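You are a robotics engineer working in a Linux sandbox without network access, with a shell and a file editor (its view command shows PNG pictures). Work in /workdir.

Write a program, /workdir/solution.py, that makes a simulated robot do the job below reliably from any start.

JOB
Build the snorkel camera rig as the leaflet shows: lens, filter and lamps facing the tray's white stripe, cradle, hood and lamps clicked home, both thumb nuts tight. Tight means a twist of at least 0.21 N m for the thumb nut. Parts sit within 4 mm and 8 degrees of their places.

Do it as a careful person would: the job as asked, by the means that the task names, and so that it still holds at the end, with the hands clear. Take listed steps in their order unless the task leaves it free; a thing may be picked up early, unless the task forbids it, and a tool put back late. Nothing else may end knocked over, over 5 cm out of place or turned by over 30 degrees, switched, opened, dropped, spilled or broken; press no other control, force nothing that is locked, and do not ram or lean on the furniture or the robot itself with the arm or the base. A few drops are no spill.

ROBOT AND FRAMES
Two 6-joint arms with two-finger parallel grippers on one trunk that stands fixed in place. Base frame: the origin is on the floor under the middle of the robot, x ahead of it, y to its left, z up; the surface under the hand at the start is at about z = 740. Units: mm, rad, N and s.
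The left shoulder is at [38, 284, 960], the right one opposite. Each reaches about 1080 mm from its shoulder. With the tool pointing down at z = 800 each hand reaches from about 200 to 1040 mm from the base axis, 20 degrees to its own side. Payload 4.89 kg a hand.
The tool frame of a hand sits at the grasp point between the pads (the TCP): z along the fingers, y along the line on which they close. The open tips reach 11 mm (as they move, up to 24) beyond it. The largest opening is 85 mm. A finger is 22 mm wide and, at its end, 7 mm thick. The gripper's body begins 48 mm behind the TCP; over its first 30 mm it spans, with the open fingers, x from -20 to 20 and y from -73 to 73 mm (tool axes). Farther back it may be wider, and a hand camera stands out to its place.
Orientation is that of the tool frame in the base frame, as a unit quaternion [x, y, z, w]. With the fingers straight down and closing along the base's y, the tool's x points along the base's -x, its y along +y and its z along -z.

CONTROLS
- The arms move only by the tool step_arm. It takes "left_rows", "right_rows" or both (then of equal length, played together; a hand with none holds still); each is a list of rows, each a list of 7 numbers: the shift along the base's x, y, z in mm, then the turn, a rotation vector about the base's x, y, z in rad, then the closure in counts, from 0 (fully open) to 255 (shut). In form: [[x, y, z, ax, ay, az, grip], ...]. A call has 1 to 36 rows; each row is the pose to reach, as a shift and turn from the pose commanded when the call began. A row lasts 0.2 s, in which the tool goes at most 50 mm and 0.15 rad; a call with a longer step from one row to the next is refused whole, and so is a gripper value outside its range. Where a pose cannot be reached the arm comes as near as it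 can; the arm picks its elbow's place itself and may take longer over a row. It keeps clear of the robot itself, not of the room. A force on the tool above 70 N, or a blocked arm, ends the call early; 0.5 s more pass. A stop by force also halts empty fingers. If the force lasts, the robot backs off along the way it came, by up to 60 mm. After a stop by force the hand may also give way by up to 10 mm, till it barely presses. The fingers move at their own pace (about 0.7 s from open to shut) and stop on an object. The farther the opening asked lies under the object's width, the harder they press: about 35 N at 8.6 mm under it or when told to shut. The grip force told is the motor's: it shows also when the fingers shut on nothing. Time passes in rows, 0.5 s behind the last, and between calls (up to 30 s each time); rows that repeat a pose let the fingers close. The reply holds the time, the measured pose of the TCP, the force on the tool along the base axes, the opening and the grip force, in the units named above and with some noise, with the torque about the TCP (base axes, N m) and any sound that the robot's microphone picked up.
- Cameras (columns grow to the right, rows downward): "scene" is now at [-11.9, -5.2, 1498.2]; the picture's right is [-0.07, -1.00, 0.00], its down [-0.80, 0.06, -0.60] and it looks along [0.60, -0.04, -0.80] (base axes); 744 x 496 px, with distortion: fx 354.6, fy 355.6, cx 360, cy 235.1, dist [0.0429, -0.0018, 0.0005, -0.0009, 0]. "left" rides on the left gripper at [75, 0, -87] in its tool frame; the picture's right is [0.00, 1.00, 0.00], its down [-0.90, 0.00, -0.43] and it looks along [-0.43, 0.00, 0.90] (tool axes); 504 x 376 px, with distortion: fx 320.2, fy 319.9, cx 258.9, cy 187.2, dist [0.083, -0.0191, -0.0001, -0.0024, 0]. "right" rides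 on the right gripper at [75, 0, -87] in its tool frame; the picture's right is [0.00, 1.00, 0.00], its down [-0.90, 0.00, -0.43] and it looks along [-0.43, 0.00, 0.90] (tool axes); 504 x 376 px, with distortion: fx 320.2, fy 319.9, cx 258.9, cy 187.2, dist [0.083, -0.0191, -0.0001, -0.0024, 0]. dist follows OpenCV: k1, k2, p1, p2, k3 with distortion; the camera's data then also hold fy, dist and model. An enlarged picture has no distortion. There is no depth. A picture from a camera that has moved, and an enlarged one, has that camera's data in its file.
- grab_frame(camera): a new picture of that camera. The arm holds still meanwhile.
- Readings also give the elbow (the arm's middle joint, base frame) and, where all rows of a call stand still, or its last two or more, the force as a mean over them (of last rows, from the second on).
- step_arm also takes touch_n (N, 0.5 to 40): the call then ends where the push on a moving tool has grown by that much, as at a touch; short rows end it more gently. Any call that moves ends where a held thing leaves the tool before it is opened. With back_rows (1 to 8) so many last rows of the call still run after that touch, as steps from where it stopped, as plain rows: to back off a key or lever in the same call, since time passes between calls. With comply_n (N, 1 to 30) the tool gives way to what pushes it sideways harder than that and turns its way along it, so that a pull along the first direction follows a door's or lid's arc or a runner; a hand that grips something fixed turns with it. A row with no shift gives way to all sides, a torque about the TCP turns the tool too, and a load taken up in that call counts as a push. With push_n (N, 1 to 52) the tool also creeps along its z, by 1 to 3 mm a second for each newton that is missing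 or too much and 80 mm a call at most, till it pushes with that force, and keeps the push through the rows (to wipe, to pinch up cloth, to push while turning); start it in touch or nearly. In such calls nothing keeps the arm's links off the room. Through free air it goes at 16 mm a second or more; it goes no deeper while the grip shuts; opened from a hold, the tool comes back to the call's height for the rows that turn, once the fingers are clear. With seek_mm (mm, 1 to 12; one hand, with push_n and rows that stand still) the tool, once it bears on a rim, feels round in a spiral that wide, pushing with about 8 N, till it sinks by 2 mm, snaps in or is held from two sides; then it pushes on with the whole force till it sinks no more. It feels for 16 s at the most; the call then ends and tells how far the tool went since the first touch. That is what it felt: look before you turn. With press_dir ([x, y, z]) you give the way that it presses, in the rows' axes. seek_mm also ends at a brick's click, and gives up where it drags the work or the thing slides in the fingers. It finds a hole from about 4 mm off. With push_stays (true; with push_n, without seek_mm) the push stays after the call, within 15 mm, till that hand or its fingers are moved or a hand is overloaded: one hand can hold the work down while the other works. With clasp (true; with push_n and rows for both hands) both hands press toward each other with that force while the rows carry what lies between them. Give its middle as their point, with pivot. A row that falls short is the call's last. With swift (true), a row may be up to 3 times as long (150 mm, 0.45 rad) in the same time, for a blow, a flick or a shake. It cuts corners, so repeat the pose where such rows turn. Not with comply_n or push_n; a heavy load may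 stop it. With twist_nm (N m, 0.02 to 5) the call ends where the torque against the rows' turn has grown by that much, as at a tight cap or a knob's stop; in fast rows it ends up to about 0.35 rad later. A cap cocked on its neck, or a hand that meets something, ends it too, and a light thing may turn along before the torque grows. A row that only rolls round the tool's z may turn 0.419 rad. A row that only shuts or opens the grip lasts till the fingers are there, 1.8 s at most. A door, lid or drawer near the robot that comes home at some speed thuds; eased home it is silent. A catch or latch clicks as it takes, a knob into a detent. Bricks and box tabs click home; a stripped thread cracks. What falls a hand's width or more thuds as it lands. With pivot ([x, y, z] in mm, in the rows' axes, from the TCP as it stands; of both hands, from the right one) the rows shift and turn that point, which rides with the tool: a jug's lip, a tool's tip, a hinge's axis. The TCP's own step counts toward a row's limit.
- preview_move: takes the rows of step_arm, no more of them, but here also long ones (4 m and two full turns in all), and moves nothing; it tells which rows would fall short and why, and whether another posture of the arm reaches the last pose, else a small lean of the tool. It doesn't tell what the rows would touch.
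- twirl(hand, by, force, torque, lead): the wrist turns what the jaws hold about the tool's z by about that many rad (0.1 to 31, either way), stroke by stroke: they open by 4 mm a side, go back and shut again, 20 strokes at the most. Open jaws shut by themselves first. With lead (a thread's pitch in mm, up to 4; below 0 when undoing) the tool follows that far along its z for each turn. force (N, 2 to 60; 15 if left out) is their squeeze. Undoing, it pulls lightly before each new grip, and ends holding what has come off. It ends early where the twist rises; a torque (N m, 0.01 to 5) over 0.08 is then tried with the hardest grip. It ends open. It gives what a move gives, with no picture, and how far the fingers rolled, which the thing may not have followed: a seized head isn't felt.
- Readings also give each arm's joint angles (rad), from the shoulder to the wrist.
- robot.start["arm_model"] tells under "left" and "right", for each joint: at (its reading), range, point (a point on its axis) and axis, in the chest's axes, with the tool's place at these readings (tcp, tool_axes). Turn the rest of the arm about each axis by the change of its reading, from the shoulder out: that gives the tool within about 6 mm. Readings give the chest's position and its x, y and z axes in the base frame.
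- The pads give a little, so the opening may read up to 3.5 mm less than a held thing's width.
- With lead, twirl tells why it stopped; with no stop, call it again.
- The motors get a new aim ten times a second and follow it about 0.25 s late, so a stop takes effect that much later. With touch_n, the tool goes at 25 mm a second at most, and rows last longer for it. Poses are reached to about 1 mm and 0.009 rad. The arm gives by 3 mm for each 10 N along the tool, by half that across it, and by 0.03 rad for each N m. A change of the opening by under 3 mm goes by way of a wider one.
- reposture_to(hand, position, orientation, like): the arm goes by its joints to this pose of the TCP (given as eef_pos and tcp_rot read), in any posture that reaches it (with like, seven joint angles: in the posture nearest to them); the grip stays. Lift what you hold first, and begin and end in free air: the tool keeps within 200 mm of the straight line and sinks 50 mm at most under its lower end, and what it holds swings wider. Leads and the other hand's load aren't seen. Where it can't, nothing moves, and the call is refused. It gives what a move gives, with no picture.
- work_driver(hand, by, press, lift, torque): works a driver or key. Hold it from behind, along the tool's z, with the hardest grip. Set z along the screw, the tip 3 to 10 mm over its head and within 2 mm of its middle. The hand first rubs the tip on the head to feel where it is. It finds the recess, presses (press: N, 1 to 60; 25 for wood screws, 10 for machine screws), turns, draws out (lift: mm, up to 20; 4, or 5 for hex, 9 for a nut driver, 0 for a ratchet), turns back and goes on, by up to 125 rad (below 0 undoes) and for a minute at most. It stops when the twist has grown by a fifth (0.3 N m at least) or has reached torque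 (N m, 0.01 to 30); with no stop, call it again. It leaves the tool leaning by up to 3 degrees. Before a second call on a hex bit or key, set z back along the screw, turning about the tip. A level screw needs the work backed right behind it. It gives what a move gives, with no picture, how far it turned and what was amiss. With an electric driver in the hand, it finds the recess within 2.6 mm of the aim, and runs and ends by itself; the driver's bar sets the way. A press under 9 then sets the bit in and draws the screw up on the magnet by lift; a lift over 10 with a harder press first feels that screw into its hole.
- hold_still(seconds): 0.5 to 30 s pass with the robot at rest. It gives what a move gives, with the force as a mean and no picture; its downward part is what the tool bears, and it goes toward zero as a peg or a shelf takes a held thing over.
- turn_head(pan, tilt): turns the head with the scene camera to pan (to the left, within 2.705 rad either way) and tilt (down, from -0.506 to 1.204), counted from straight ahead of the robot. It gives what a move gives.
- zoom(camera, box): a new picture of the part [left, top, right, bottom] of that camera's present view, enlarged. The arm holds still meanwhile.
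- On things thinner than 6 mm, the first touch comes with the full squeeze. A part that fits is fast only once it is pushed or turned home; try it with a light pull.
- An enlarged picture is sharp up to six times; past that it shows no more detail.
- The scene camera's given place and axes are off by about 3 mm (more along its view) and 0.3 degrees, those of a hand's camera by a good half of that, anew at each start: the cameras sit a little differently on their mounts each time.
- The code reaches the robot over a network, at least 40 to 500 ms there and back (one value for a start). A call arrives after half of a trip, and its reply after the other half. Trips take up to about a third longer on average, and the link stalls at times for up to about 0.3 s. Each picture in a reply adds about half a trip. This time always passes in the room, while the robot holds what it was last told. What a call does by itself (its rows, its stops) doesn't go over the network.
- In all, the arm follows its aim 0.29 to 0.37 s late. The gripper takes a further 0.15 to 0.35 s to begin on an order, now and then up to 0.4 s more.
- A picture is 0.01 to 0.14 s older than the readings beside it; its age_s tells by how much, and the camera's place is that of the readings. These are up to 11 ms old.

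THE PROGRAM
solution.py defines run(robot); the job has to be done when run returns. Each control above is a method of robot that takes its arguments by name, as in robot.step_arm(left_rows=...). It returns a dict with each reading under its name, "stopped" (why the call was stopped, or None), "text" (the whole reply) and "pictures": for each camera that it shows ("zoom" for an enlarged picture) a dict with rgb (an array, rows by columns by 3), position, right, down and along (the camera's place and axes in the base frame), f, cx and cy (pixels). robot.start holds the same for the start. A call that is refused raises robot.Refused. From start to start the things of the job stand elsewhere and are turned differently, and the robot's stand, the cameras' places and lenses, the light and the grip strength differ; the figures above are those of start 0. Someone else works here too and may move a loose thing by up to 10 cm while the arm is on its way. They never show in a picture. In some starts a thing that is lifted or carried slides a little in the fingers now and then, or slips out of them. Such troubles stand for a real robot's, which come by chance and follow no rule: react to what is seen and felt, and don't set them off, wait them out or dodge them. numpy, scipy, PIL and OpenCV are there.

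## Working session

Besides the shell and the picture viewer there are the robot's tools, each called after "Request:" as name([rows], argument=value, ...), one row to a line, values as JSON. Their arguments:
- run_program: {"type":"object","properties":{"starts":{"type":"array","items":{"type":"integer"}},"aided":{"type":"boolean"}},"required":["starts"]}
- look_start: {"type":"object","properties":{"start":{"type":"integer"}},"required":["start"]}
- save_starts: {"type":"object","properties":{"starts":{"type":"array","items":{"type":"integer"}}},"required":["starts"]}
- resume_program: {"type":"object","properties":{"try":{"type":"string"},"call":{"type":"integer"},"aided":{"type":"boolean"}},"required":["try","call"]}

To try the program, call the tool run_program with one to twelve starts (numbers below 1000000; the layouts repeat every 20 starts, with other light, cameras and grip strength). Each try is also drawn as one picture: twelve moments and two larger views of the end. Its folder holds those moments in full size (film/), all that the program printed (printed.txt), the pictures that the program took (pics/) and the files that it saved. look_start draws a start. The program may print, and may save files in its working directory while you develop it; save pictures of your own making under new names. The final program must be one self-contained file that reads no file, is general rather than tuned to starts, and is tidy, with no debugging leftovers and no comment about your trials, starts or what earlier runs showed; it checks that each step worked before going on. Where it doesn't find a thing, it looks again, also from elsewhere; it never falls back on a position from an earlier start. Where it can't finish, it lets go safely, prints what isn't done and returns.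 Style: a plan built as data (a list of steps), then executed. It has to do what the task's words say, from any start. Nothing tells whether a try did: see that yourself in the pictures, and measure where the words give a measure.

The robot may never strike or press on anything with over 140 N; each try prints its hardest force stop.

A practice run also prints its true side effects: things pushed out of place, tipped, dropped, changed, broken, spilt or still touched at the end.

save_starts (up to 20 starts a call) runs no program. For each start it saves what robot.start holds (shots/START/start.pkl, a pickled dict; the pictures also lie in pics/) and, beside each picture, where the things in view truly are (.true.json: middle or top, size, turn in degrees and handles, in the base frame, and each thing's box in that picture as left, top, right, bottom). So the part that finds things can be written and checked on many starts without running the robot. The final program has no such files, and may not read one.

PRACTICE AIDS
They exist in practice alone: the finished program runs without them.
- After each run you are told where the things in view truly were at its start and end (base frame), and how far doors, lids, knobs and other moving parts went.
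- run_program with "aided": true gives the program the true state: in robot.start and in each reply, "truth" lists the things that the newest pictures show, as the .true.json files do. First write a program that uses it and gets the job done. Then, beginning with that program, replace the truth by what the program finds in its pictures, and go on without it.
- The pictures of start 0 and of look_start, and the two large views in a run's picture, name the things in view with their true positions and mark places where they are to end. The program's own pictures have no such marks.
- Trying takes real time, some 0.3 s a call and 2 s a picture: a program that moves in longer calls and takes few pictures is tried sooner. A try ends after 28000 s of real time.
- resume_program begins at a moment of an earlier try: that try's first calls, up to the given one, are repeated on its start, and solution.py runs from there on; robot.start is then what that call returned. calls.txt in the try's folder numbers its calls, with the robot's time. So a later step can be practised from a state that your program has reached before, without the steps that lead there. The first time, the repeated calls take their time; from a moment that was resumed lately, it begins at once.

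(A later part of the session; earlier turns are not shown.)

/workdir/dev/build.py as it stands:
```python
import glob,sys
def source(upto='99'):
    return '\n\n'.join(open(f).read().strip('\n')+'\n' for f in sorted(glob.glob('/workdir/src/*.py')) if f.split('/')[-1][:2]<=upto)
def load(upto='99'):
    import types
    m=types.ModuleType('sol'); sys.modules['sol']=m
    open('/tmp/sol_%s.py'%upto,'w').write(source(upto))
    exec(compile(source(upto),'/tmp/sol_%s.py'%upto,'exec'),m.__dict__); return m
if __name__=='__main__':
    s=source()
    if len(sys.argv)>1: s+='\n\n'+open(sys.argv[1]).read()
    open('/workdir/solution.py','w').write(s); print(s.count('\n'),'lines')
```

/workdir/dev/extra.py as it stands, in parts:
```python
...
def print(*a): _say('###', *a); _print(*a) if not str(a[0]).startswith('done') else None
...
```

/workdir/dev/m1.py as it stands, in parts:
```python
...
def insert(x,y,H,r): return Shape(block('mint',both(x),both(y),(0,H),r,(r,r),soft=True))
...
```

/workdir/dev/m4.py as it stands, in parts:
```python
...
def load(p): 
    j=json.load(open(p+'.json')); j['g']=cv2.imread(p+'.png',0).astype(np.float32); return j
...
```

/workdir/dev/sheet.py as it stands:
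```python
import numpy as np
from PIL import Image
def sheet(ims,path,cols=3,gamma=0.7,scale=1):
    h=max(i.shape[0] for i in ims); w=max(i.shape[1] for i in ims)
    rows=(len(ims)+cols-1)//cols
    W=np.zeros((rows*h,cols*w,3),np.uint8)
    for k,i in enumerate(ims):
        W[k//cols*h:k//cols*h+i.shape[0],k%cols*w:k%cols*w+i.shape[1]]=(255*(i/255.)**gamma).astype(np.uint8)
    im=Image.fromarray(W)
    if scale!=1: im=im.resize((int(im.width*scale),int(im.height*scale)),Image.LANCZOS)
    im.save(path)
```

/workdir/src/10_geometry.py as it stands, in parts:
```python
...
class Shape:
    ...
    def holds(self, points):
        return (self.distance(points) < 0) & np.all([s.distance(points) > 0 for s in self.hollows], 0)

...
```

Request:
run_program(starts=[4,8,9,10,11,12,13,14,15,17,18,19], aided=true)

```text
start 4: the program ran to its end; ended at 1533 s after 519 calls; force stops 0; side effects: none; picture: runs/025_start4/film.png
truly, at the start (base frame, mm): camera tray middle [719.0, 60.0, 822.0], turned -90.0 degrees; snorkel camera middle [977.0, 338.0, 761.0], turned -91.0 degrees; anti-fog insert middle [903.0, 365.0, 766.0], turned -84.0 degrees; dive filter middle [865.0, 362.0, 775.0], turned -84.0 degrees; bridge bar middle [828.0, -22.0, 745.0], turned -85.0 degrees; trim weight middle [703.0, -147.0, 746.0], turned 121.0 degrees; hand grip middle [894.0, 77.0, 776.0], turned 91.0 degrees; foam float middle [616.0, -24.0, 754.0], turned 74.0 degrees; trim weight middle [806.0, -327.0, 746.0], turned 72.0 degrees; hand grip middle [569.0, -129.0, 776.0], turned -64.0 degrees; foam float middle [676.0, -282.0, 754.0], turned 138.0 degrees; housing cradle middle [758.0, 316.0, 752.0], turned -103.0 degrees; housing hood middle [655.0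, 460.0, 771.0], turned -156.0 degrees; thumb nut middle [878.0, -372.0, 747.0], turned 106.0 degrees; dive lamp middle [652.0, -365.0, 761.0], turned 175.0 degrees; thumb nut middle [596.0, -214.0, 747.0], turned -154.0 degrees
truly, at the end (base frame, mm): camera tray middle [718.0, 60.0, 822.0], turned -90.0 degrees; snorkel camera middle [718.0, 67.0, 785.0], turned -90.0 degrees; anti-fog insert middle [717.0, 26.0, 784.0], turned -90.0 degrees; dive filter middle [692.0, 67.0, 799.0], turned -90.0 degrees; bridge bar middle [718.0, 59.0, 843.0], turned -90.0 degrees; trim weight middle [718.0, 177.0, 760.0], turned 129.0 degrees; hand grip middle [717.0, -58.0, 802.0], turned 137.0 degrees; foam float middle [719.0, 178.0, 862.0], turned -2.0 degrees; trim weight middle [718.0, -58.0, 760.0], turned 88.0 degrees; hand grip middle [719.0, 178.0, 802.0], turned -29.0 degrees; foam float middle [718.0, -59.0, 862.0], turned -176.0 degrees; housing cradle middle [718.0, 60.0, 766.0], turned -90.0 degrees; housing hood middle [715.0, 60.0, 795.0], turned -90.0 degrees; thumb nut middle [718.0, -58.0, 883.0], turned 97.0 degrees; dive lamp middle [716.0, -58.0, 917.0], turned -90.0 degrees; thumb nut middle [719.0, 178.0, 883.0], turned -168.0 degrees
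nut: the nut is not where it was
nut: the nut is not where it was
nut: the nut is not where it was
nut: the nut is not where it was
nut: the nut is not where it was

start 8: the program ran to its end; ended at 1446 s after 474 calls; force stops 0; side effects: none; picture: runs/025_start8/film.png
truly, at the start (base frame, mm): camera tray middle [719.0, 60.0, 822.0], turned -90.0 degrees; snorkel camera middle [678.0, 288.0, 761.0], turned 102.0 degrees; anti-fog insert middle [718.0, 384.0, 766.0], turned -101.0 degrees; dive filter middle [681.0, 391.0, 775.0], turned -101.0 degrees; bridge bar middle [844.0, 124.0, 745.0], turned -90.0 degrees; trim weight middle [675.0, -140.0, 746.0], turned -103.0 degrees; hand grip middle [873.0, -332.0, 776.0], turned -179.0 degrees; foam float middle [816.0, -419.0, 754.0], turned 40.0 degrees; trim weight middle [616.0, -21.0, 746.0], turned -113.0 degrees; hand grip middle [762.0, -247.0, 776.0], turned 122.0 degrees; foam float middle [512.0, -18.0, 754.0], turned -174.0 degrees; housing cradle middle [552.0, 131.0, 752.0], turned -8.0 degrees; housing hood middle [740.0, 516.0, 771.0], turned 148.0 degrees; thumb nut middle [949.0, -218.0, 747.0], turned 43.0 degrees; dive lamp middle [834.0, -239.0, 761.0], turned 95.0 degrees; thumb nut middle [765.0, -154.0, 747.0], turned -32.0 degrees
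truly, at the end (base frame, mm): camera tray middle [718.0, 62.0, 822.0], turned -90.0 degrees; snorkel camera middle [718.0, 68.0, 785.0], turned -90.0 degrees; anti-fog insert middle [718.0, 30.0, 784.0], turned -90.0 degrees; dive filter middle [692.0, 69.0, 799.0], turned -91.0 degrees; bridge bar middle [718.0, 62.0, 843.0], turned 90.0 degrees; trim weight middle [719.0, 180.0, 760.0], turned -74.0 degrees; hand grip middle [718.0, -56.0, 802.0], turned -163.0 degrees; foam float middle [719.0, -56.0, 862.0], turned 148.0 degrees; trim weight middle [719.0, -56.0, 760.0], turned -83.0 degrees; hand grip middle [719.0, 180.0, 802.0], turned 157.0 degrees; foam float middle [719.0, 180.0, 862.0], turned 126.0 degrees; housing cradle middle [718.0, 62.0, 766.0], turned -90.0 degrees; housing hood middle [715.0, 62.0, 795.0], turned -90.0 degrees; thumb nut middle [718.0, -56.0, 883.0], turned 32.0 degrees; dive lamp middle [716.0, -56.0, 917.0], turned -90.0 degrees; thumb nut middle [718.0, 180.0, 883.0], turned -59.0 degrees
filter: the left hand can't put the filter there

start 9: the program ran to its end; ended at 1222 s after 441 calls; force stops 0; side effects: none; picture: runs/025_start9/film.png
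truly, at the start (base frame, mm): camera tray middle [487.0, 13.0, 822.0], turned 68.0 degrees; snorkel camera middle [685.0, 259.0, 761.0], turned 112.0 degrees; anti-fog insert middle [772.0, 377.0, 766.0], turned -75.0 degrees; dive filter middle [735.0, 367.0, 775.0], turned -75.0 degrees; bridge bar middle [732.0, -16.0, 745.0], turned -89.0 degrees; trim weight middle [664.0, -54.0, 746.0], turned 107.0 degrees; hand grip middle [776.0, -208.0, 776.0], turned -162.0 degrees; foam float middle [646.0, 42.0, 754.0], turned -102.0 degrees; trim weight middle [541.0, -337.0, 746.0], turned 59.0 degrees; hand grip middle [726.0, -292.0, 776.0], turned -59.0 degrees; foam float middle [511.0, -208.0, 754.0], turned -14.0 degrees; housing cradle middle [644.0, 142.0, 752.0], turned 8.0 degrees; housing hood middle [428.0, 322.0, 771.0], turned 97.0 degrees; thumb nut middle [850.0, -352.0, 747.0], turned -72.0 degrees; dive lamp middle [640.0, -139.0, 761.0], turned 20.0 degrees; thumb nut middle [661.0, -454.0, 747.0], turned -75.0 degrees
truly, at the end (base frame, mm): camera tray middle [486.0, 14.0, 822.0], turned 69.0 degrees; snorkel camera middle [483.0, 8.0, 785.0], turned 69.0 degrees; anti-fog insert middle [497.0, 44.0, 784.0], turned 68.0 degrees; dive filter middle [507.0, -2.0, 799.0], turned 68.0 degrees; bridge bar middle [486.0, 14.0, 843.0], turned -111.0 degrees; trim weight middle [528.0, 124.0, 760.0], turned 163.0 degrees; hand grip middle [443.0, -96.0, 802.0], turned -62.0 degrees; foam float middle [529.0, 124.0, 862.0], turned -63.0 degrees; trim weight middle [443.0, -95.0, 760.0], turned 172.0 degrees; hand grip middle [529.0, 124.0, 802.0], turned -3.0 degrees; foam float middle [444.0, -96.0, 862.0], turned 39.0 degrees; housing cradle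 middle [486.0, 14.0, 766.0], turned 69.0 degrees; housing hood middle [489.0, 13.0, 795.0], turned 68.0 degrees; thumb nut middle [528.0, 124.0, 883.0], turned -64.0 degrees; dive lamp middle [445.0, -97.0, 917.0], turned 69.0 degrees; thumb nut middle [443.0, -96.0, 883.0], turned -62.0 degrees

start 10: the program ran to its end; ended at 1264 s after 441 calls; force stops 0; side effects: none; picture: runs/025_start10/film.png
truly, at the start (base frame, mm): camera tray middle [554.0, 37.0, 822.0], turned -4.0 degrees; snorkel camera middle [828.0, 375.0, 761.0], turned -92.0 degrees; anti-fog insert middle [717.0, 288.0, 766.0], turned -88.0 degrees; dive filter middle [679.0, 287.0, 775.0], turned -88.0 degrees; bridge bar middle [735.0, -177.0, 745.0], turned 83.0 degrees; trim weight middle [993.0, -242.0, 746.0], turned 43.0 degrees; hand grip middle [457.0, -377.0, 776.0], turned 32.0 degrees; foam float middle [590.0, -389.0, 754.0], turned 33.0 degrees; trim weight middle [497.0, -506.0, 746.0], turned -24.0 degrees; hand grip middle [613.0, -72.0, 776.0], turned 91.0 degrees; foam float middle [986.0, -330.0, 754.0], turned 98.0 degrees; housing cradle middle [534.0, 156.0, 752.0], turned -165.0 degrees; housing hood middle [522.0, 313.0, 771.0], turned 100.0 degrees; thumb nut middle [558.0, -113.0, 747.0], turned 81.0 degrees; dive lamp middle [774.0, -482.0, 761.0], turned 16.0 degrees; thumb nut middle [585.0, -172.0, 747.0], turned 119.0 degrees
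truly, at the end (base frame, mm): camera tray middle [553.0, 38.0, 822.0], turned -4.0 degrees; snorkel camera middle [548.0, 38.0, 785.0], turned -4.0 degrees; anti-fog insert middle [587.0, 35.0, 784.0], turned -4.0 degrees; dive filter middle [545.0, 11.0, 799.0], turned -4.0 degrees; bridge bar middle [553.0, 38.0, 843.0], turned -4.0 degrees; trim weight middle [436.0, 46.0, 760.0], turned 58.0 degrees; hand grip middle [671.0, 29.0, 802.0], turned 87.0 degrees; foam float middle [436.0, 46.0, 862.0], turned 45.0 degrees; trim weight middle [671.0, 29.0, 760.0], turned 3.0 degrees; hand grip middle [435.0, 46.0, 802.0], turned 159.0 degrees; foam float middle [671.0, 30.0, 862.0], turned 91.0 degrees; housing cradle middle [553.0, 38.0, 766.0], turned -4.0 degrees; housing hood middle [553.0, 34.0, 795.0], turned -4.0 degrees; thumb nut middle [671.0, 29.0, 883.0], turned 66.0 degrees; dive lamp middle [671.0, 27.0, 917.0], turned -4.0 degrees; thumb nut middle [436.0, 46.0, 883.0], turned 125.0 degrees
bar: the bar has moved

start 11: the program ran to its end; ended at 1431 s after 525 calls; force stops 0; side effects: none; picture: runs/025_start11/film.png
truly, at the start (base frame, mm): camera tray middle [579.0, -53.0, 822.0], turned -76.0 degrees; snorkel camera middle [735.0, 77.0, 761.0], turned 76.0 degrees; anti-fog insert middle [735.0, 239.0, 766.0], turned -65.0 degrees; dive filter middle [700.0, 223.0, 775.0], turned -65.0 degrees; bridge bar middle [823.0, -138.0, 745.0], turned 83.0 degrees; trim weight middle [567.0, -305.0, 746.0], turned -38.0 degrees; hand grip middle [904.0, -279.0, 776.0], turned -60.0 degrees; foam float middle [788.0, -366.0, 754.0], turned -70.0 degrees; trim weight middle [717.0, -192.0, 746.0], turned -47.0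 degrees; hand grip middle [756.0, -7.0, 776.0], turned 177.0 degrees; foam float middle [545.0, -418.0, 754.0], turned 168.0 degrees; housing cradle middle [541.0, 380.0, 752.0], turned 117.0 degrees; housing hood middle [538.0, 172.0, 771.0], turned -103.0 degrees; thumb nut middle [684.0, -471.0, 747.0], turned -40.0 degrees; dive lamp middle [761.0, -506.0, 761.0], turned 42.0 degrees; thumb nut middle [691.0, -317.0, 747.0], turned -109.0 degrees
truly, at the end (base frame, mm): camera tray middle [583.0, -45.0, 822.0], turned -74.0 degrees; snorkel camera middle [582.0, -40.0, 785.0], turned -74.0 degrees; anti-fog insert middle [592.0, -77.0, 784.0], turned -74.0 degrees; dive filter middle [556.0, -47.0, 799.0], turned -74.0 degrees; bridge bar middle [583.0, -46.0, 843.0], turned 106.0 degrees; trim weight middle [550.0, 68.0, 760.0], turned -42.0 degrees; hand grip middle [550.0, 68.0, 802.0], turned -43.0 degrees; foam float middle [614.0, -159.0, 862.0], turned -142.0 degrees; trim weight middle [615.0, -158.0, 760.0], turned 15.0 degrees; hand grip middle [615.0, -159.0, 802.0], turned 178.0 degrees; foam float middle [551.0, 68.0, 862.0], turned -73.0 degrees; housing cradle middle [583.0, -45.0, 766.0], turned -74.0 degrees; housing hood middle [579.0, -47.0, 795.0], turned -74.0 degrees; thumb nut middle [615.0, -159.0, 883.0], turned -15.0 degrees; dive lamp middle [613.0, -160.0, 917.0], turned -74.0 degrees; thumb nut middle [550.0, 68.0, 883.0], turned -104.0 degrees
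cradle: the cradle has moved
hood: the hood is no longer in the left hand
grip: the grip does not go onto its seat

start 12: the program ran to its end; ended at 481 s after 217 calls; force stops 0; side effects: none; picture: runs/025_start12/film.png
truly, at the start (base frame, mm): camera tray middle [505.0, -2.0, 822.0], turned 6.0 degrees; snorkel camera middle [695.0, -66.0, 761.0], turned 87.0 degrees; anti-fog insert middle [673.0, 132.0, 766.0], turned -90.0 degrees; dive filter middle [634.0, 132.0, 775.0], turned -90.0 degrees; bridge bar middle [753.0, 2.0, 745.0], turned 92.0 degrees; trim weight middle [464.0, -402.0, 746.0], turned -12.0 degrees; hand grip middle [476.0, -171.0, 776.0], turned 22.0 degrees; foam float middle [595.0, -185.0, 754.0], turned 4.0 degrees; trim weight middle [688.0, -148.0, 746.0], turned 23.0 degrees; hand grip middle [699.0, -567.0, 776.0], turned 122.0 degrees; foam float middle [730.0, -234.0, 754.0], turned 160.0 degrees; housing cradle middle [455.0, 141.0, 752.0], turned 67.0 degrees; housing hood middle [646.0, 325.0, 771.0], turned 118.0 degrees; thumb nut middle [387.0, -458.0, 747.0], turned 139.0 degrees; dive lamp middle [617.0, -400.0, 761.0], turned -174.0 degrees; thumb nut middle [696.0, -423.0, 747.0], turned 101.0 degrees
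truly, at the end (base frame, mm): camera tray middle [505.0, -2.0, 822.0], turned 6.0 degrees; snorkel camera middle [499.0, -3.0, 785.0], turned 5.0 degrees; anti-fog insert middle [537.0, 1.0, 784.0], turned 6.0 degrees; dive filter middle [636.0, 131.0, 775.0], turned -90.0 degrees; bridge bar middle [753.0, 2.0, 745.0], turned 92.0 degrees; trim weight middle [464.0, -402.0, 746.0], turned -12.0 degrees; hand grip middle [476.0, -171.0, 776.0], turned 22.0 degrees; foam float middle [595.0, -185.0, 754.0], turned 4.0 degrees; trim weight middle [688.0, -148.0, 746.0], turned 23.0 degrees; hand grip middle [699.0, -567.0, 776.0], turned 122.0 degrees; foam float middle [730.0, -234.0, 754.0], turned 160.0 degrees; housing cradle middle [505.0, -2.0, 766.0], turned 6.0 degrees; housing hood middle [613.0, 194.0, 779.0], turned 56.0 degrees; thumb nut middle [387.0, -458.0, 747.0], turned 139.0 degrees; dive lamp middle [617.0, -400.0, 761.0], turned -174.0 degrees; thumb nut middle [696.0, -423.0, 747.0], turned 101.0 degrees
hood: the hood is no longer in the left hand
hood: the hood is not where it was
hood: the hood is not where it was
hood: the hood is not where it was
hood: no hood is to be seen
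stopped: giving up on the hood. Not done: hood, filter, weight, grip, bar, float, nut, lamp

start 13: the program ran to its end; ended at 677 s after 312 calls; force stops 0; side effects: none; picture: runs/025_start13/film.png
truly, at the start (base frame, mm): camera tray middle [669.0, 10.0, 822.0], turned -90.0 degrees; snorkel camera middle [449.0, 235.0, 761.0], turned 152.0 degrees; anti-fog insert middle [818.0, 282.0, 766.0], turned -101.0 degrees; dive filter middle [781.0, 289.0, 775.0], turned -101.0 degrees; bridge bar middle [819.0, 41.0, 745.0], turned 92.0 degrees; trim weight middle [440.0, -154.0, 746.0], turned 19.0 degrees; hand grip middle [649.0, -202.0, 776.0], turned 154.0 degrees; foam float middle [731.0, -204.0, 754.0], turned 142.0 degrees; trim weight middle [826.0, -237.0, 746.0], turned -35.0 degrees; hand grip middle [702.0, -393.0, 776.0], turned -141.0 degrees; foam float middle [529.0, -30.0, 754.0], turned -177.0 degrees; housing cradle middle [809.0, 407.0, 752.0], turned 170.0 degrees; housing hood middle [606.0, 242.0, 771.0], turned -151.0 degrees; thumb nut middle [816.0, -151.0, 747.0], turned 46.0 degrees; dive lamp middle [965.0, -327.0, 761.0], turned 68.0 degrees; thumb nut middle [529.0, -247.0, 747.0], turned 67.0 degrees
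truly, at the end (base frame, mm): camera tray middle [669.0, 10.0, 822.0], turned -90.0 degrees; snorkel camera middle [668.0, 17.0, 785.0], turned -90.0 degrees; anti-fog insert middle [669.0, -22.0, 784.0], turned -91.0 degrees; dive filter middle [643.0, 17.0, 799.0], turned -89.0 degrees; bridge bar middle [731.0, 25.0, 745.0], turned 92.0 degrees; trim weight middle [669.0, 129.0, 760.0], turned 110.0 degrees; hand grip middle [669.0, -108.0, 802.0], turned 169.0 degrees; foam float middle [731.0, -204.0, 754.0], turned 142.0 degrees; trim weight middle [669.0, -107.0, 760.0], turned 42.0 degrees; hand grip middle [668.0, 128.0, 802.0], turned -96.0 degrees; foam float middle [529.0, -30.0, 754.0], turned -177.0 degrees; housing cradle middle [669.0, 10.0, 766.0], turned -90.0 degrees; housing hood middle [665.0, 10.0, 795.0], turned -90.0 degrees; thumb nut middle [816.0, -151.0, 747.0], turned 46.0 degrees; dive lamp middle [965.0, -327.0, 761.0], turned 68.0 degrees; thumb nut middle [529.0, -247.0, 747.0], turned 67.0 degrees
bar: the bar is no longer in the left hand
bar: the bar is no longer in the left hand
bar: there is no way to bring the bar to its seat
bar: there is no way to bring the bar to its seat
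bar: there is no way to bring the bar to its seat
stopped: giving up on the bar. Not done: bar, float, nut, lamp

start 14: the program did not end by itself; ended at 8 s after 7 calls; force stops 0; side effects: none; picture: runs/025_start14/film.png
truly, at the start (base frame, mm): camera tray middle [619.0, 60.0, 822.0], turned -90.0 degrees; snorkel camera middle [671.0, 280.0, 761.0], turned -87.0 degrees; anti-fog insert middle [698.0, 405.0, 766.0], turned -114.0 degrees; dive filter middle [663.0, 421.0, 775.0], turned -114.0 degrees; bridge bar middle [718.0, 69.0, 745.0], turned -98.0 degrees; trim weight middle [826.0, -198.0, 746.0], turned -48.0 degrees; hand grip middle [641.0, -435.0, 776.0], turned 151.0 degrees; foam float middle [457.0, -107.0, 754.0], turned 78.0 degrees; trim weight middle [356.0, -131.0, 746.0], turned 179.0 degrees; hand grip middle [711.0, -126.0, 776.0], turned -1.0 degrees; foam float middle [697.0, -284.0, 754.0], turned 91.0 degrees; housing cradle middle [497.0, 263.0, 752.0], turned 3.0 degrees; housing hood middle [358.0, 298.0, 771.0], turned 115.0 degrees; thumb nut middle [702.0, -199.0, 747.0], turned -52.0 degrees; dive lamp middle [777.0, -331.0, 761.0], turned -87.0 degrees; thumb nut middle [834.0, -293.0, 747.0], turned -100.0 degrees
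truly, at the end (base frame, mm): camera tray middle [619.0, 60.0, 822.0], turned -90.0 degrees; snorkel camera middle [671.0, 280.0, 761.0], turned -87.0 degrees; anti-fog insert middle [698.0, 405.0, 766.0], turned -114.0 degrees; dive filter middle [663.0, 421.0, 775.0], turned -114.0 degrees; bridge bar middle [718.0, 69.0, 745.0], turned -98.0 degrees; trim weight middle [826.0, -198.0, 746.0], turned -48.0 degrees; hand grip middle [641.0, -435.0, 776.0], turned 151.0 degrees; foam float middle [457.0, -107.0, 754.0], turned 78.0 degrees; trim weight middle [356.0, -131.0, 746.0], turned 179.0 degrees; hand grip middle [711.0, -126.0, 776.0], turned -1.0 degrees; foam float middle [697.0, -284.0, 754.0], turned 91.0 degrees; housing cradle middle [497.0, 263.0, 752.0], turned 3.0 degrees; housing hood middle [358.0, 298.0, 771.0], turned 115.0 degrees; thumb nut middle [702.0, -199.0, 747.0], turned -52.0 degrees; dive lamp middle [777.0, -331.0, 761.0], turned -87.0 degrees; thumb nut middle [834.0, -293.0, 747.0], turned -100.0 degrees

start 15: the program ran to its end; ended at 1284 s after 429 calls; force stops 0; side effects: none; picture: runs/025_start15/film.png
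truly, at the start (base frame, mm): camera tray middle [430.0, 2.0, 822.0], turned 159.0 degrees; snorkel camera middle [545.0, 469.0, 761.0], turned -67.0 degrees; anti-fog insert middle [760.0, 420.0, 766.0], turned -52.0 degrees; dive filter middle [730.0, 396.0, 775.0], turned -52.0 degrees; bridge bar middle [669.0, 109.0, 745.0], turned 111.0 degrees; trim weight middle [477.0, -245.0, 746.0], turned 102.0 degrees; hand grip middle [617.0, -87.0, 776.0], turned -74.0 degrees; foam float middle [692.0, -105.0, 754.0], turned 26.0 degrees; trim weight middle [652.0, -288.0, 746.0], turned -25.0 degrees; hand grip middle [692.0, -186.0, 776.0], turned 133.0 degrees; foam float middle [648.0, -430.0, 754.0], turned -97.0 degrees; housing cradle middle [426.0, 267.0, 752.0], turned -62.0 degrees; housing hood middle [424.0, 498.0, 771.0], turned 173.0 degrees; thumb nut middle [513.0, -343.0, 747.0], turned -67.0 degrees; dive lamp middle [777.0, -206.0, 761.0], turned -25.0 degrees; thumb nut middle [798.0, -315.0, 747.0], turned -120.0 degrees
truly, at the end (base frame, mm): camera tray middle [428.0, 2.0, 822.0], turned 159.0 degrees; snorkel camera middle [435.0, 0.0, 785.0], turned 159.0 degrees; anti-fog insert middle [399.0, 13.0, 784.0], turned 159.0 degrees; dive filter middle [444.0, 25.0, 799.0], turned 159.0 degrees; bridge bar middle [428.0, 2.0, 843.0], turned 159.0 degrees; trim weight middle [318.0, 43.0, 760.0], turned 65.0 degrees; hand grip middle [539.0, -40.0, 802.0], turned -115.0 degrees; foam float middle [318.0, 44.0, 862.0], turned -9.0 degrees; trim weight middle [539.0, -40.0, 760.0], turned 77.0 degrees; hand grip middle [318.0, 43.0, 802.0], turned -111.0 degrees; foam float middle [538.0, -39.0, 862.0], turned -103.0 degrees; housing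 cradle middle [428.0, 2.0, 766.0], turned 159.0 degrees; housing hood middle [430.0, 5.0, 795.0], turned 160.0 degrees; thumb nut middle [539.0, -40.0, 883.0], turned -52.0 degrees; dive lamp middle [319.0, 45.0, 917.0], turned 159.0 degrees; thumb nut middle [318.0, 43.0, 883.0], turned -110.0 degrees

start 17: the program ran to its end; ended at 1238 s after 453 calls; force stops 0; side effects: none; picture: runs/025_start17/film.png
truly, at the start (base frame, mm): camera tray middle [625.0, 79.0, 822.0], turned 82.0 degrees; snorkel camera middle [758.0, 139.0, 761.0], turned -98.0 degrees; dive filter middle [795.0, 408.0, 775.0], turned -61.0 degrees; bridge bar middle [877.0, 96.0, 745.0], turned -78.0 degrees; trim weight middle [602.0, -387.0, 746.0], turned 144.0 degrees; hand grip middle [773.0, -18.0, 776.0], turned -45.0 degrees; foam float middle [783.0, -317.0, 754.0], turned 89.0 degrees; trim weight middle [608.0, -267.0, 746.0], turned 100.0 degrees; hand grip middle [909.0, -219.0, 776.0], turned -14.0 degrees; foam float middle [834.0, -126.0, 754.0], turned 120.0 degrees; housing cradle middle [506.0, 324.0, 752.0], turned -98.0 degrees; housing hood middle [686.0, 296.0, 771.0], turned 106.0 degrees; thumb nut middle [757.0, -182.0, 747.0], turned -25.0 degrees; dive lamp middle [703.0, -331.0, 761.0], turned -132.0 degrees; thumb nut middle [771.0, -469.0, 747.0], turned 92.0 degrees; dive lamp middle [783.0, 254.0, 761.0], turned 158.0 degrees
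truly, at the end (base frame, mm): camera tray middle [624.0, 80.0, 822.0], turned 82.0 degrees; snorkel camera middle [622.0, 74.0, 785.0], turned 82.0 degrees; anti-fog insert middle [627.0, 112.0, 784.0], turned 82.0 degrees; bridge bar middle [624.0, 80.0, 843.0], turned -98.0 degrees; trim weight middle [607.0, -38.0, 760.0], turned -152.0 degrees; hand grip middle [608.0, -37.0, 802.0], turned -52.0 degrees; foam float middle [608.0, -37.0, 862.0], turned 170.0 degrees; trim weight middle [639.0, 197.0, 760.0], turned 47.0 degrees; hand grip middle [640.0, 196.0, 802.0], turned 28.0 degrees; foam float middle [640.0, 196.0, 862.0], turned -172.0 degrees; housing cradle middle [624.0, 80.0, 766.0], turned 82.0 degrees; housing hood middle [627.0, 79.0, 795.0], turned 82.0 degrees; thumb nut middle [608.0, -37.0, 883.0], turned -39.0 degrees; dive lamp middle [610.0, -38.0, 917.0], turned 82.0 degrees; thumb nut middle [640.0, 197.0, 883.0], turned 115.0 degrees; dive lamp middle [642.0, 196.0, 917.0], turned 82.0 degrees

start 18: the program ran to its end; ended at 1357 s after 447 calls; force stops 0; side effects: none; picture: runs/025_start18/film.png
truly, at the start (base frame, mm): camera tray middle [487.0, 15.0, 822.0], turned 145.0 degrees; snorkel camera middle [746.0, 248.0, 761.0], turned 97.0 degrees; anti-fog insert middle [608.0, 292.0, 766.0], turned -78.0 degrees; dive filter middle [571.0, 284.0, 775.0], turned -78.0 degrees; bridge bar middle [682.0, 69.0, 745.0], turned 94.0 degrees; trim weight middle [687.0, -387.0, 746.0], turned -122.0 degrees; hand grip middle [808.0, -335.0, 776.0], turned -137.0 degrees; foam float middle [634.0, -194.0, 754.0], turned 148.0 degrees; trim weight middle [463.0, -386.0, 746.0], turned -70.0 degrees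; hand grip middle [697.0, -309.0, 776.0], turned 113.0 degrees; foam float middle [472.0, -261.0, 754.0], turned -38.0 degrees; housing cradle middle [853.0, 266.0, 752.0], turned -76.0 degrees; housing hood middle [592.0, 422.0, 771.0], turned 88.0 degrees; thumb nut middle [628.0, -275.0, 747.0], turned 92.0 degrees; dive lamp middle [622.0, -511.0, 761.0], turned 108.0 degrees; thumb nut middle [530.0, -156.0, 747.0], turned 24.0 degrees
truly, at the end (base frame, mm): camera tray middle [487.0, 15.0, 822.0], turned 145.0 degrees; snorkel camera middle [493.0, 11.0, 785.0], turned 146.0 degrees; anti-fog insert middle [459.0, 33.0, 784.0], turned 145.0 degrees; dive filter middle [507.0, 33.0, 799.0], turned 145.0 degrees; bridge bar middle [487.0, 15.0, 843.0], turned 145.0 degrees; trim weight middle [584.0, -53.0, 760.0], turned -63.0 degrees; hand grip middle [390.0, 83.0, 802.0], turned -31.0 degrees; foam float middle [583.0, -52.0, 862.0], turned 109.0 degrees; trim weight middle [390.0, 82.0, 760.0], turned -122.0 degrees; hand grip middle [583.0, -53.0, 802.0], turned 135.0 degrees; foam float middle [390.0, 82.0, 862.0], turned -30.0 degrees; housing cradle middle [487.0, 15.0, 766.0], turned 145.0 degrees; housing hood middle [489.0, 18.0, 795.0], turned 145.0 degrees; thumb nut middle [390.0, 83.0, 883.0], turned 110.0 degrees; dive lamp middle [391.0, 84.0, 917.0], turned 145.0 degrees; thumb nut middle [584.0, -53.0, 883.0], turned 11.0 degrees

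start 19: the program ran to its end; ended at 1338 s after 467 calls; force stops 0; side effects: none; picture: runs/025_start19/film.png
truly, at the start (base frame, mm): camera tray middle [669.0, 60.0, 822.0], turned -90.0 degrees; snorkel camera middle [820.0, 422.0, 761.0], turned -89.0 degrees; anti-fog insert middle [738.0, 329.0, 766.0], turned -119.0 degrees; dive filter middle [705.0, 348.0, 775.0], turned -119.0 degrees; bridge bar middle [811.0, 78.0, 745.0], turned -72.0 degrees; trim weight middle [470.0, -151.0, 746.0], turned 77.0 degrees; hand grip middle [482.0, 44.0, 776.0], turned -121.0 degrees; foam float middle [556.0, 64.0, 754.0], turned 116.0 degrees; trim weight middle [760.0, -416.0, 746.0], turned 38.0 degrees; hand grip middle [493.0, -276.0, 776.0], turned -107.0 degrees; foam float middle [836.0, -302.0, 754.0], turned 61.0 degrees; housing cradle middle [546.0, 183.0, 752.0], turned -58.0 degrees; housing hood middle [544.0, 420.0, 771.0], turned -48.0 degrees; thumb nut middle [732.0, -305.0, 747.0], turned -137.0 degrees; dive lamp middle [766.0, -139.0, 761.0], turned -165.0 degrees; thumb nut middle [541.0, -214.0, 747.0], turned -130.0 degrees
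truly, at the end (base frame, mm): camera tray middle [669.0, 60.0, 822.0], turned -90.0 degrees; snorkel camera middle [668.0, 67.0, 785.0], turned -90.0 degrees; anti-fog insert middle [668.0, 28.0, 784.0], turned -90.0 degrees; dive filter middle [642.0, 66.0, 799.0], turned -90.0 degrees; bridge bar middle [669.0, 60.0, 843.0], turned -90.0 degrees; trim weight middle [668.0, 178.0, 760.0], turned 160.0 degrees; hand grip middle [668.0, -59.0, 802.0], turned -166.0 degrees; foam float middle [668.0, 178.0, 862.0], turned 41.0 degrees; trim weight middle [669.0, -59.0, 760.0], turned 142.0 degrees; hand grip middle [668.0, 178.0, 802.0], turned -47.0 degrees; foam float middle [669.0, -58.0, 862.0], turned 151.0 degrees; housing cradle middle [669.0, 60.0, 766.0], turned -90.0 degrees; housing hood middle [665.0, 60.0, 795.0], turned -90.0 degrees; thumb nut middle [669.0, -58.0, 883.0], turned -153.0 degrees; dive lamp middle [667.0, -58.0, 917.0], turned -90.0 degrees; thumb nut middle [669.0, 178.0, 883.0], turned -144.0 degrees
nut: the nut is not where it was
nut: the nut is not where it was
```

```bash
cd /workdir; cat runs/025_start14/printed.txt; tail -20 runs/025_start14/log.txt | cut -c1-200; cat runs/025_start14/calls.txt | cut -c1-150; free -m; dmesg 2>/dev/null | tail -5
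```

```text
> survey [94MB cpu 1]
  1 3s l n11 [398.0, 598.9, 1076.8] F [0.0, 0.0, -0.0] w 85.3    
  2 6s r n11 [398.3, -600.1, 1077.2] F [-0.0, -1.0, 0.0] w 85.3    
1 3.0 s step_arm
2 6.0 s step_arm
3 7.1 s turn_head
4 7.2 s zoom
5 7.4 s zoom
6 7.6 s zoom
7 7.8 s zoom
               total        used        free      shared  buff/cache   available
Mem:            3984         361        3127          13         724        3623
Swap:              0           0           0
```

```bash
cd /workdir && cat > dev/lg.sh <<'EOF'
#!/bin/bash
# lg.sh RUN pattern before after
grep -B$3 -A$4 -- "$2" /workdir/runs/$1/log.txt | sed -E 's/ \[[0-9]+MB[^]]*\]//; s/ bias .*//; s/\.0([],])/\1/g; s/-0([],])/0\1/g; s/, /,/g; s/ +$//' | cut -c1-${5:-150}
EOF
chmod +x dev/lg.sh; for s in 11 12 13; do echo == $s; dev/lg.sh 025_start$s "no longer" 7 0; done
```

```text
== 11
> confirm left hood
  115 look confirm
     settle ['hood'] d [-0.04,-0.16,0] [0,0,0.003] share 0.61 s 1.0
  116 268s l n4 [542.4,177.6,789.5] F [-1,-1,0] w 63.6  {'touch_n': 7}
  117 269s l n1 [542.5,177.6,790.4] F [0,-1,0] w 63.6
  118 271s l n1 [542.8,177.6,790.6] F [0,-1,0] w 47.7
  119 273s l n5 [542.4,176.8,879.5] F [0,0,0] w 0.0 hood@[-225.69,17.14,88.91]  stopped in row 5 (left hand): the held thing left the tool; the comman
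### hood: the hood is no longer in the left hand
== 12
     settle ['hood'] d [-0.34,-0.3,0] [0,0,0.003] share 0.62 s 1.0
  105 241s l n4 [646.4,317.7,789.1] F [0,0,0] w 64.0  {'touch_n': 7}
  106 242s l n1 [646.7,317.6,790.1] F [0,-1,0] w 64.0
  107 244s l n1 [646.7,317.6,790] F [0,0,-1] w 47.5
  108 246s l n5 [646.2,320.1,879.9] F [0,0,0] w 47.5 hood@[170.61,311.51,89.9]
> seat left hood
  109 248s l n15 [573,153.3,878.7] F [1,1,0] w 0.2 hood@[87.05,152.28,88.67]  stopped in row 9 (left hand): the held thing left the tool; the commande
### hood: the hood is no longer in the left hand
== 13
> confirm left bar
  254 look confirm
     settle ['bar'] d [-0.27,0.28,0] [0,0,-0.001] share 0.72 s 1.0
  255 545s l n2 [817.9,90.3,765.1] F [0,0,0] w 43.9  {'touch_n': 7}
  256 546s l n1 [816.9,90.6,766.2] F [0,-1,0] w 43.9
  257 547s l n1 [817,90.5,766.2] F [-1,0,0] w 28.2
  258 549s l n5 [816.5,90.9,855.7] F [0,0,0] w 0.1 bar@[-29.55,149.01,89.57]  stopped in row 5 (left hand): the held thing left the tool; the commande
### bar: the bar is no longer in the left hand
--
  274 584s l n2 [817.3,90.6,765.6] F [0,0,0] w 44.4  {'touch_n': 7}
  275 585s l n1 [816.2,91.9,765.6] F [0,0,0] w 44.4
  276 587s l n1 [816.2,91.9,765.6] F [-1,-1,0] w 27.9
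  277 589s l n5 [816.5,91.3,855.5] F [0,1,-2] w 27.9 bar@[-30.52,149.29,89.62]
> seat left bar
  278 590s l n3 [815.1,90.8,939.7] F [0,0,-2] w 27.9 bar@[-29.88,148.04,174.1]
  279 592s l n5 [668.3,61.7,947.8] F [0,1,0] w 0.1 bar@[-1.08,-0.34,182.34]  stopped in row 5 (left hand): the held thing left the tool; the commanded
### bar: the bar is no longer in the left hand
```

```bash
cd /workdir && export OMP_NUM_THREADS=1 OPENBLAS_NUM_THREADS=1 && cat > dev/holds.py <<'EOF'
"""in-hand shifts measured in runs"""
import sys,re
for run in sys.argv[1:]:
    L=open('/workdir/runs/%s/log.txt'%run).read().split('\n'); out=[]
    for i,l in enumerate(L):
        if l.startswith('> measure_hold'):
            S=[]
            for x in L[i+2:]:
                g=re.match(r"\s+settle \['(\w+)'\] d \[(.*?)\] \[(.*?)\] share (\S+)",x)
                if not g: break
                S.append((float(g[4]),g[1],eval(g[2]),eval(g[3])))
            if S:
                f,k,d,r=S[0]; b=max(S)
                if abs(d[0])>1.8 or abs(d[1])>1.8 or abs(r[2])>.05 or b[0]>f+.05: out.append('%s(%.1f,%.1f,%.2f|%.2f%s)'%(k,d[0],d[1],r[2],f,'' if b[0]<f+.05 else ' best %.2f'%b[0]))
    print(run,' '.join(out))
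EOF
python dev/holds.py $(ls runs | grep "^02[345]"); ls runs/025_start12 | tr '\n' ' '; dev/lg.sh 025_start12 "no longer" 0 40 | grep -v "^  [0-9]* [0-9]*s" | cut -c1-100 | head -30
```

```text
023_start0 
023_start3 grip(-1.8,1.4,0.09|0.66 best 0.75) bar(-2.4,-0.1,-0.09|0.80)
024_start1 filter(0.6,-0.4,0.01|0.74 best 0.83) weight(-2.7,1.4,0.00|0.83) grip(-2.1,0.7,0.01|0.75)
024_start16 
024_start2 
024_start4 
024_start5 bar(1.9,0.5,0.04|0.80)
024_start6 bar(-3.1,-0.4,-0.07|0.84)
024_start7 filter(1.7,-0.7,0.01|0.74 best 0.81)
024_start8 filter(-0.2,-0.4,-0.01|0.68 best 0.78) bar(-0.0,1.4,0.08|0.66) bar(0.1,3.0,0.03|0.73) bar(10.9,4.7,0.29|0.72) bar(7.2,15.1,0.28|0.44) bar(-2.6,2.8,0.03|0.17 best 0.81)
025_start10 
025_start11 grip(0.1,-4.6,-0.15|0.15 best 0.36) grip(5.9,-4.8,-0.10|0.48) grip(4.2,0.7,0.07|0.73) grip(3.2,0.1,-0.01|0.69) bar(2.0,0.6,0.02|0.80)
025_start12 
025_start13 hood(2.2,-1.0,-0.03|0.64) filter(-2.8,0.1,-0.01|0.68 best 0.75)
025_start14 
025_start15 
025_start17 weight(-2.1,0.8,0.00|0.81) bar(-2.0,-0.3,-0.05|0.80) bar(-5.5,-0.8,-0.11|0.73)
025_start18 insert(2.9,-0.7,-0.00|0.85) insert(2.1,-1.0,0.01|0.85) insert(2.2,-1.2,0.01|0.85) hood(5.7,-3.4,-0.07|0.65) weight(-1.9,1.1,-0.00|0.82) grip(-2.0,-0.1,0.01|0.71) bar(1.9,1.0,0.01|0.73) lamp(4.9,-0.3,-0.00|0.80) lamp(4.8,-1.0,-0.02|0.81)
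025_start19 insert(2.9,0.5,0.01|0.85) filter(-1.1,0.1,-0.01|0.55 best 0.67)
025_start4 camera(2.2,-2.1,-0.24|0.46) camera(0.5,4.2,0.15|0.55) camera(1.5,4.8,0.21|0.81) hood(2.9,-0.8,-0.03|0.61) filter(0.7,-0.4,-0.01|0.59 best 0.70) bar(4.0,1.1,0.07|0.82)
025_start8 filter(0.2,-0.5,-0.01|0.64 best 0.79) filter(2.1,-0.4,0.02|0.75) filter(-0.2,-0.2,-0.01|0.66 best 0.77)
025_start9 weight(-2.9,1.2,0.00|0.83) bar(2.0,0.1,0.01|0.82)
calls.txt film film.png log.txt pics printed.txt solution.py v0009.pkl v0011.pkl v0013.pkl v0014.pkl v0017.pkl v0019.pkl v0021.pkl v0022.pkl v0027.pkl v0033.pkl v0036.pkl v0042.pkl v0043.pkl v0051.pkl v0053.pkl v0057.pkl v0060.pkl v0068.pkl v0069.pkl v0077.pkl v0079.pkl v0082.pkl v0088.pkl v0089.pkl v0097.pkl v0099.pkl v0101.pkl v0104.pkl v0119.pkl v0124.pkl v0126.pkl v0128.pkl v0138.pkl v0143.pkl v0145.pkl v0151.pkl v0162.pkl v0167.pkl v0169.pkl v0173.pkl v0184.pkl v0189.pkl v0191.pkl v0193.pkl v0195.pkl v0197.pkl v0199.pkl v0204.pkl v0206.pkl v0208.pkl v0210.pkl v0212.pkl v0214.pkl ### hood: the hood is no longer in the left hand
> recover
> survey
    [('leaflet',[940,-182,741,-83]),('tray',[505,-3,741,6]),('bar',[753,0,741,92]),('stand',[658,129
> measure_tray right
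  119 look measure_tray
     settle ['tray'] d [0.34,0.71,0] [0,0,0.006] share 0.82 s 3.0
> sweep hood
  124 look sweep
  126 look judge
> pick hood left tilt 0 effort 2.2
> locate left hood
  128 look locate
### hood: the hood is not where it was
> recover
> survey
    [('leaflet',[940,-182,741,-83]),('tray',[505,-3,741,6]),('bar',[753,0,741,92]),('stand',[658,129
> measure_tray right
  138 look measure_tray
     settle ['tray'] d [0.22,1,0] [0,0,0.005] share 0.82 s 3.0
> sweep hood
  143 look sweep
```

```bash
cd /workdir && ls runs/025_start12/film runs/025_start12/pics 2>/dev/null | head -30 | tr '\n' ' '; python -c "
from PIL import Image
print(Image.open('runs/025_start12/film.png').size)"
```

```text
runs/025_start12/film: 00_0s.png 01_44s.png 02_69s.png 03_86s.png 04_110s.png 05_148s.png 06_173s.png 07_217s.png 08_270s.png 09_330s.png 10_416s.png 11_481s.png  runs/025_start12/pics: 000_left.json 000_left.png 000_right.json 000_right.png 000_scene.json 000_scene.png 005_zoom.json 005_zoom.png 006_zoom.json 006_zoom.png 007_zoom.json 007_zoom.png 008_zoom.json 008_zoom.png 011_zoom.json (1280, 1000)
```

```bash
cd /workdir && export OMP_NUM_THREADS=1 OPENBLAS_NUM_THREADS=1 && cat > dev/q6.py <<'EOF'
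"""plain sheet of saved views: q6.py RUN:n RUN:n ..."""
import sys,pickle; sys.path.insert(0,'dev')
import sheet,numpy as np
ims=[]
for a in sys.argv[1:]:
    r,n=a.split(':'); ims.append((255*(pickle.load(open('runs/%s/v%04d.pkl'%(r,int(n)),'rb'))['rgb']/255)**.8).astype(np.uint8))
sheet.sheet(ims,'pics/q5.png',3,1)
EOF
dev/lg.sh 025_start13 "no longer" 0 14 | grep "look\|>" | tail -5;  dev/lg.sh 025_start11 "no longer" 0 22 | grep "look\| at " | head -5; ls runs/025_start13 | tail -3; python dev/q6.py 025_start12:126 025_start12:128 025_start13:$(ls runs/025_start13 | tail -1 | tr -dc 0-9 | sed 's/^0*//')
```

```text
> survey
> measure_tray left
  289 look measure_tray
> relay bar
> recover
  129 look measure_tray
  132 look locate
    at [541.6,170.2,740.9,-101.5]
  134 look locate
v0289.pkl
v0299.pkl
v0309.pkl
```

View /workdir/pics/q5.png

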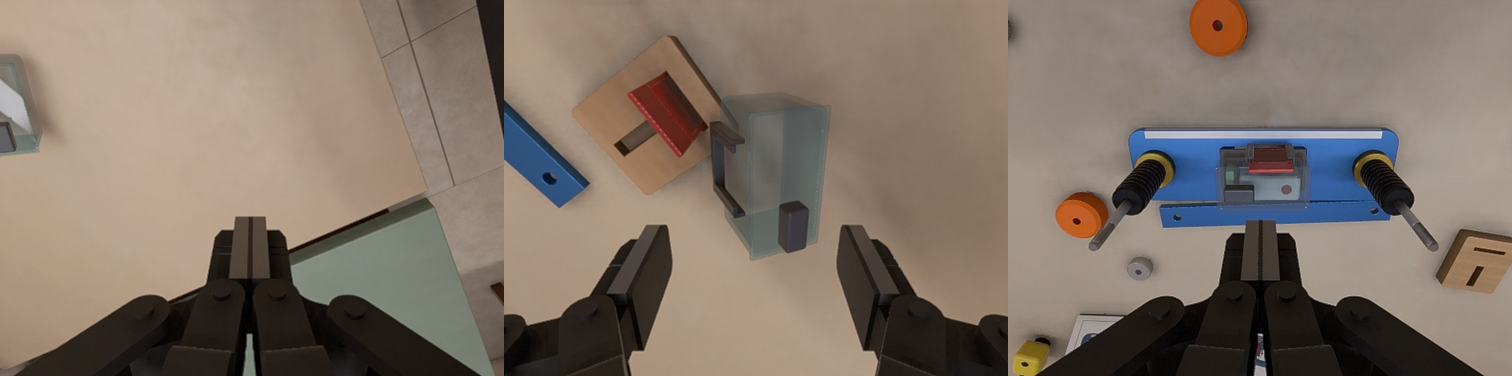

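```bash
cd /workdir && export OMP_NUM_THREADS=1 OPENBLAS_NUM_THREADS=1
dev/lg.sh 025_start4 "nut is not" 2 0 | grep look; dev/lg.sh 025_start19 "nut is not" 2 0 | grep look; dev/lg.sh 025_start8 "can't put the filter" 26 0 | grep -v "look\|^>"; python dev/r1.py 025_start4 025_start19 | grep " nut "
```

```text
  346 look locate
  358 look locate
  400 look locate
  412 look locate
  424 look locate
  359 look locate
  371 look locate
  129 310s l n2 [678,392.2,940.6] F [1,0,0] w 3.2 filter@[-331.44,-41.72,129.7]
  130 312s l n9 [691.8,66.7,939.6] F [0,0,1] w 3.2 filter@[-5.86,-26.78,128.7]
  131 314s l n2 [691.7,67.4,902.5] F [-1,0,-1] w 3.2 filter@[-6.56,-26.88,91.6]
     settle ['filter'] d [0.16,-0.54,-0.15] [0,0,-0.011] share 0.64 s 5
     settle ['filter'] d [4.13,-0.29,-0.16] [0.003,-0.001,0.082] share 0.79 s 5
     settle ['filter'] d [2.16,1.88,0.11] [0.002,0,-0.022] share 0.11 s 5
     settle ['filter'] d [0,-0.13,-0.16] [0,0.001,-0.001] share 0.66 s 0.4
     settle ['tray'] d [0,0.39,1.13] [0,0,-0.001] share 0.80 s 0.6
     settle ['hood'] d [0.12,0.15,0] [0,0,-0.003] share 0.58 s 0.7
  134 317s l n3 [692.7,79,902.2] F [0,0,0] w 3.2 filter@[-6.02,-25.69,103.85]
  135 319s l n5 [693,80.6,878] F [1,0,0] w 3.2 filter@[-7.13,-25.96,79.75] {'touch_n': 5}
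  136 321s l n1 [693.1,79.6,873.9] F [1,0,0] w 3.2 filter@[-6.13,-25.29,75.65] {'touch_n': 5}
  137 322s l n2 [693,79.8,872.1] F [-1,-2,1] w 3.2 filter@[-6.33,-25.39,73.85] {'touch_n': 5}
  138 324s l n3 [693.4,78.9,867.9] F [0,-4,1] w 3.2 filter@[-5.34,-24.98,69.67] {'touch_n': 5}
  139 326s l n15 [693.3,77.6,861.6] F [-1,-4,1] w 3.2 filter@[-4.55,-25.34,63.26] {'touch_n': 5} TOUCH
  140 327s l n12 [693.3,77.7,861.4] F [0,-2,0] w 3.2 filter@[-4.4,-25.27,63.12] {'touch_n': 5} TOUCH
  141 329s l n3 [693,79.2,889.6] F [0,0,0] w 3.2 filter@[-6.39,-25.58,91.21]
  142 334s l n18 [737.9,69.9,948.8] F [0,1,0] w 3.2 filter@[-15.18,14.58,149.59]
  143 338s l n17 [776.3,60.3,1002.5] F [0,0,0] w 3.2 filter@[0.11,60.3,202.9]
     settle ['tray'] d [-0.14,0.4,0] [0,0,-0.001] share 0.75 s 3.0
### filter: the left hand can't put the filter there
start4 v0346 nut d 1.0 share 0.63 col -0.11 sum 1.78
start4 v0358 nut d 1.3 share 0.63 col -0.05 sum 1.85
start4 v0371 nut d 1.6 share 0.55 col 0.78 sum 2.44
start4 v0400 nut d 1.2 share 0.62 col -0.09 sum 1.78
start4 v0412 nut d 1.3 share 0.62 col -0.08 sum 1.77
start4 v0424 nut d 1.1 share 0.62 col -0.07 sum 1.78
start4 v0437 nut d 1.3 share 0.70 col 0.89 sum 2.99
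start19 v0329 nut d 3.6 share 0.60 col 1.10 sum 2.89
start19 v0359 nut d 2.8 share 0.65 col -0.11 sum 1.84
start19 v0371 nut d 2.6 share 0.66 col -0.11 sum 1.86
start19 v0384 nut d 2.3 share 0.69 col 0.96 sum 3.02
```

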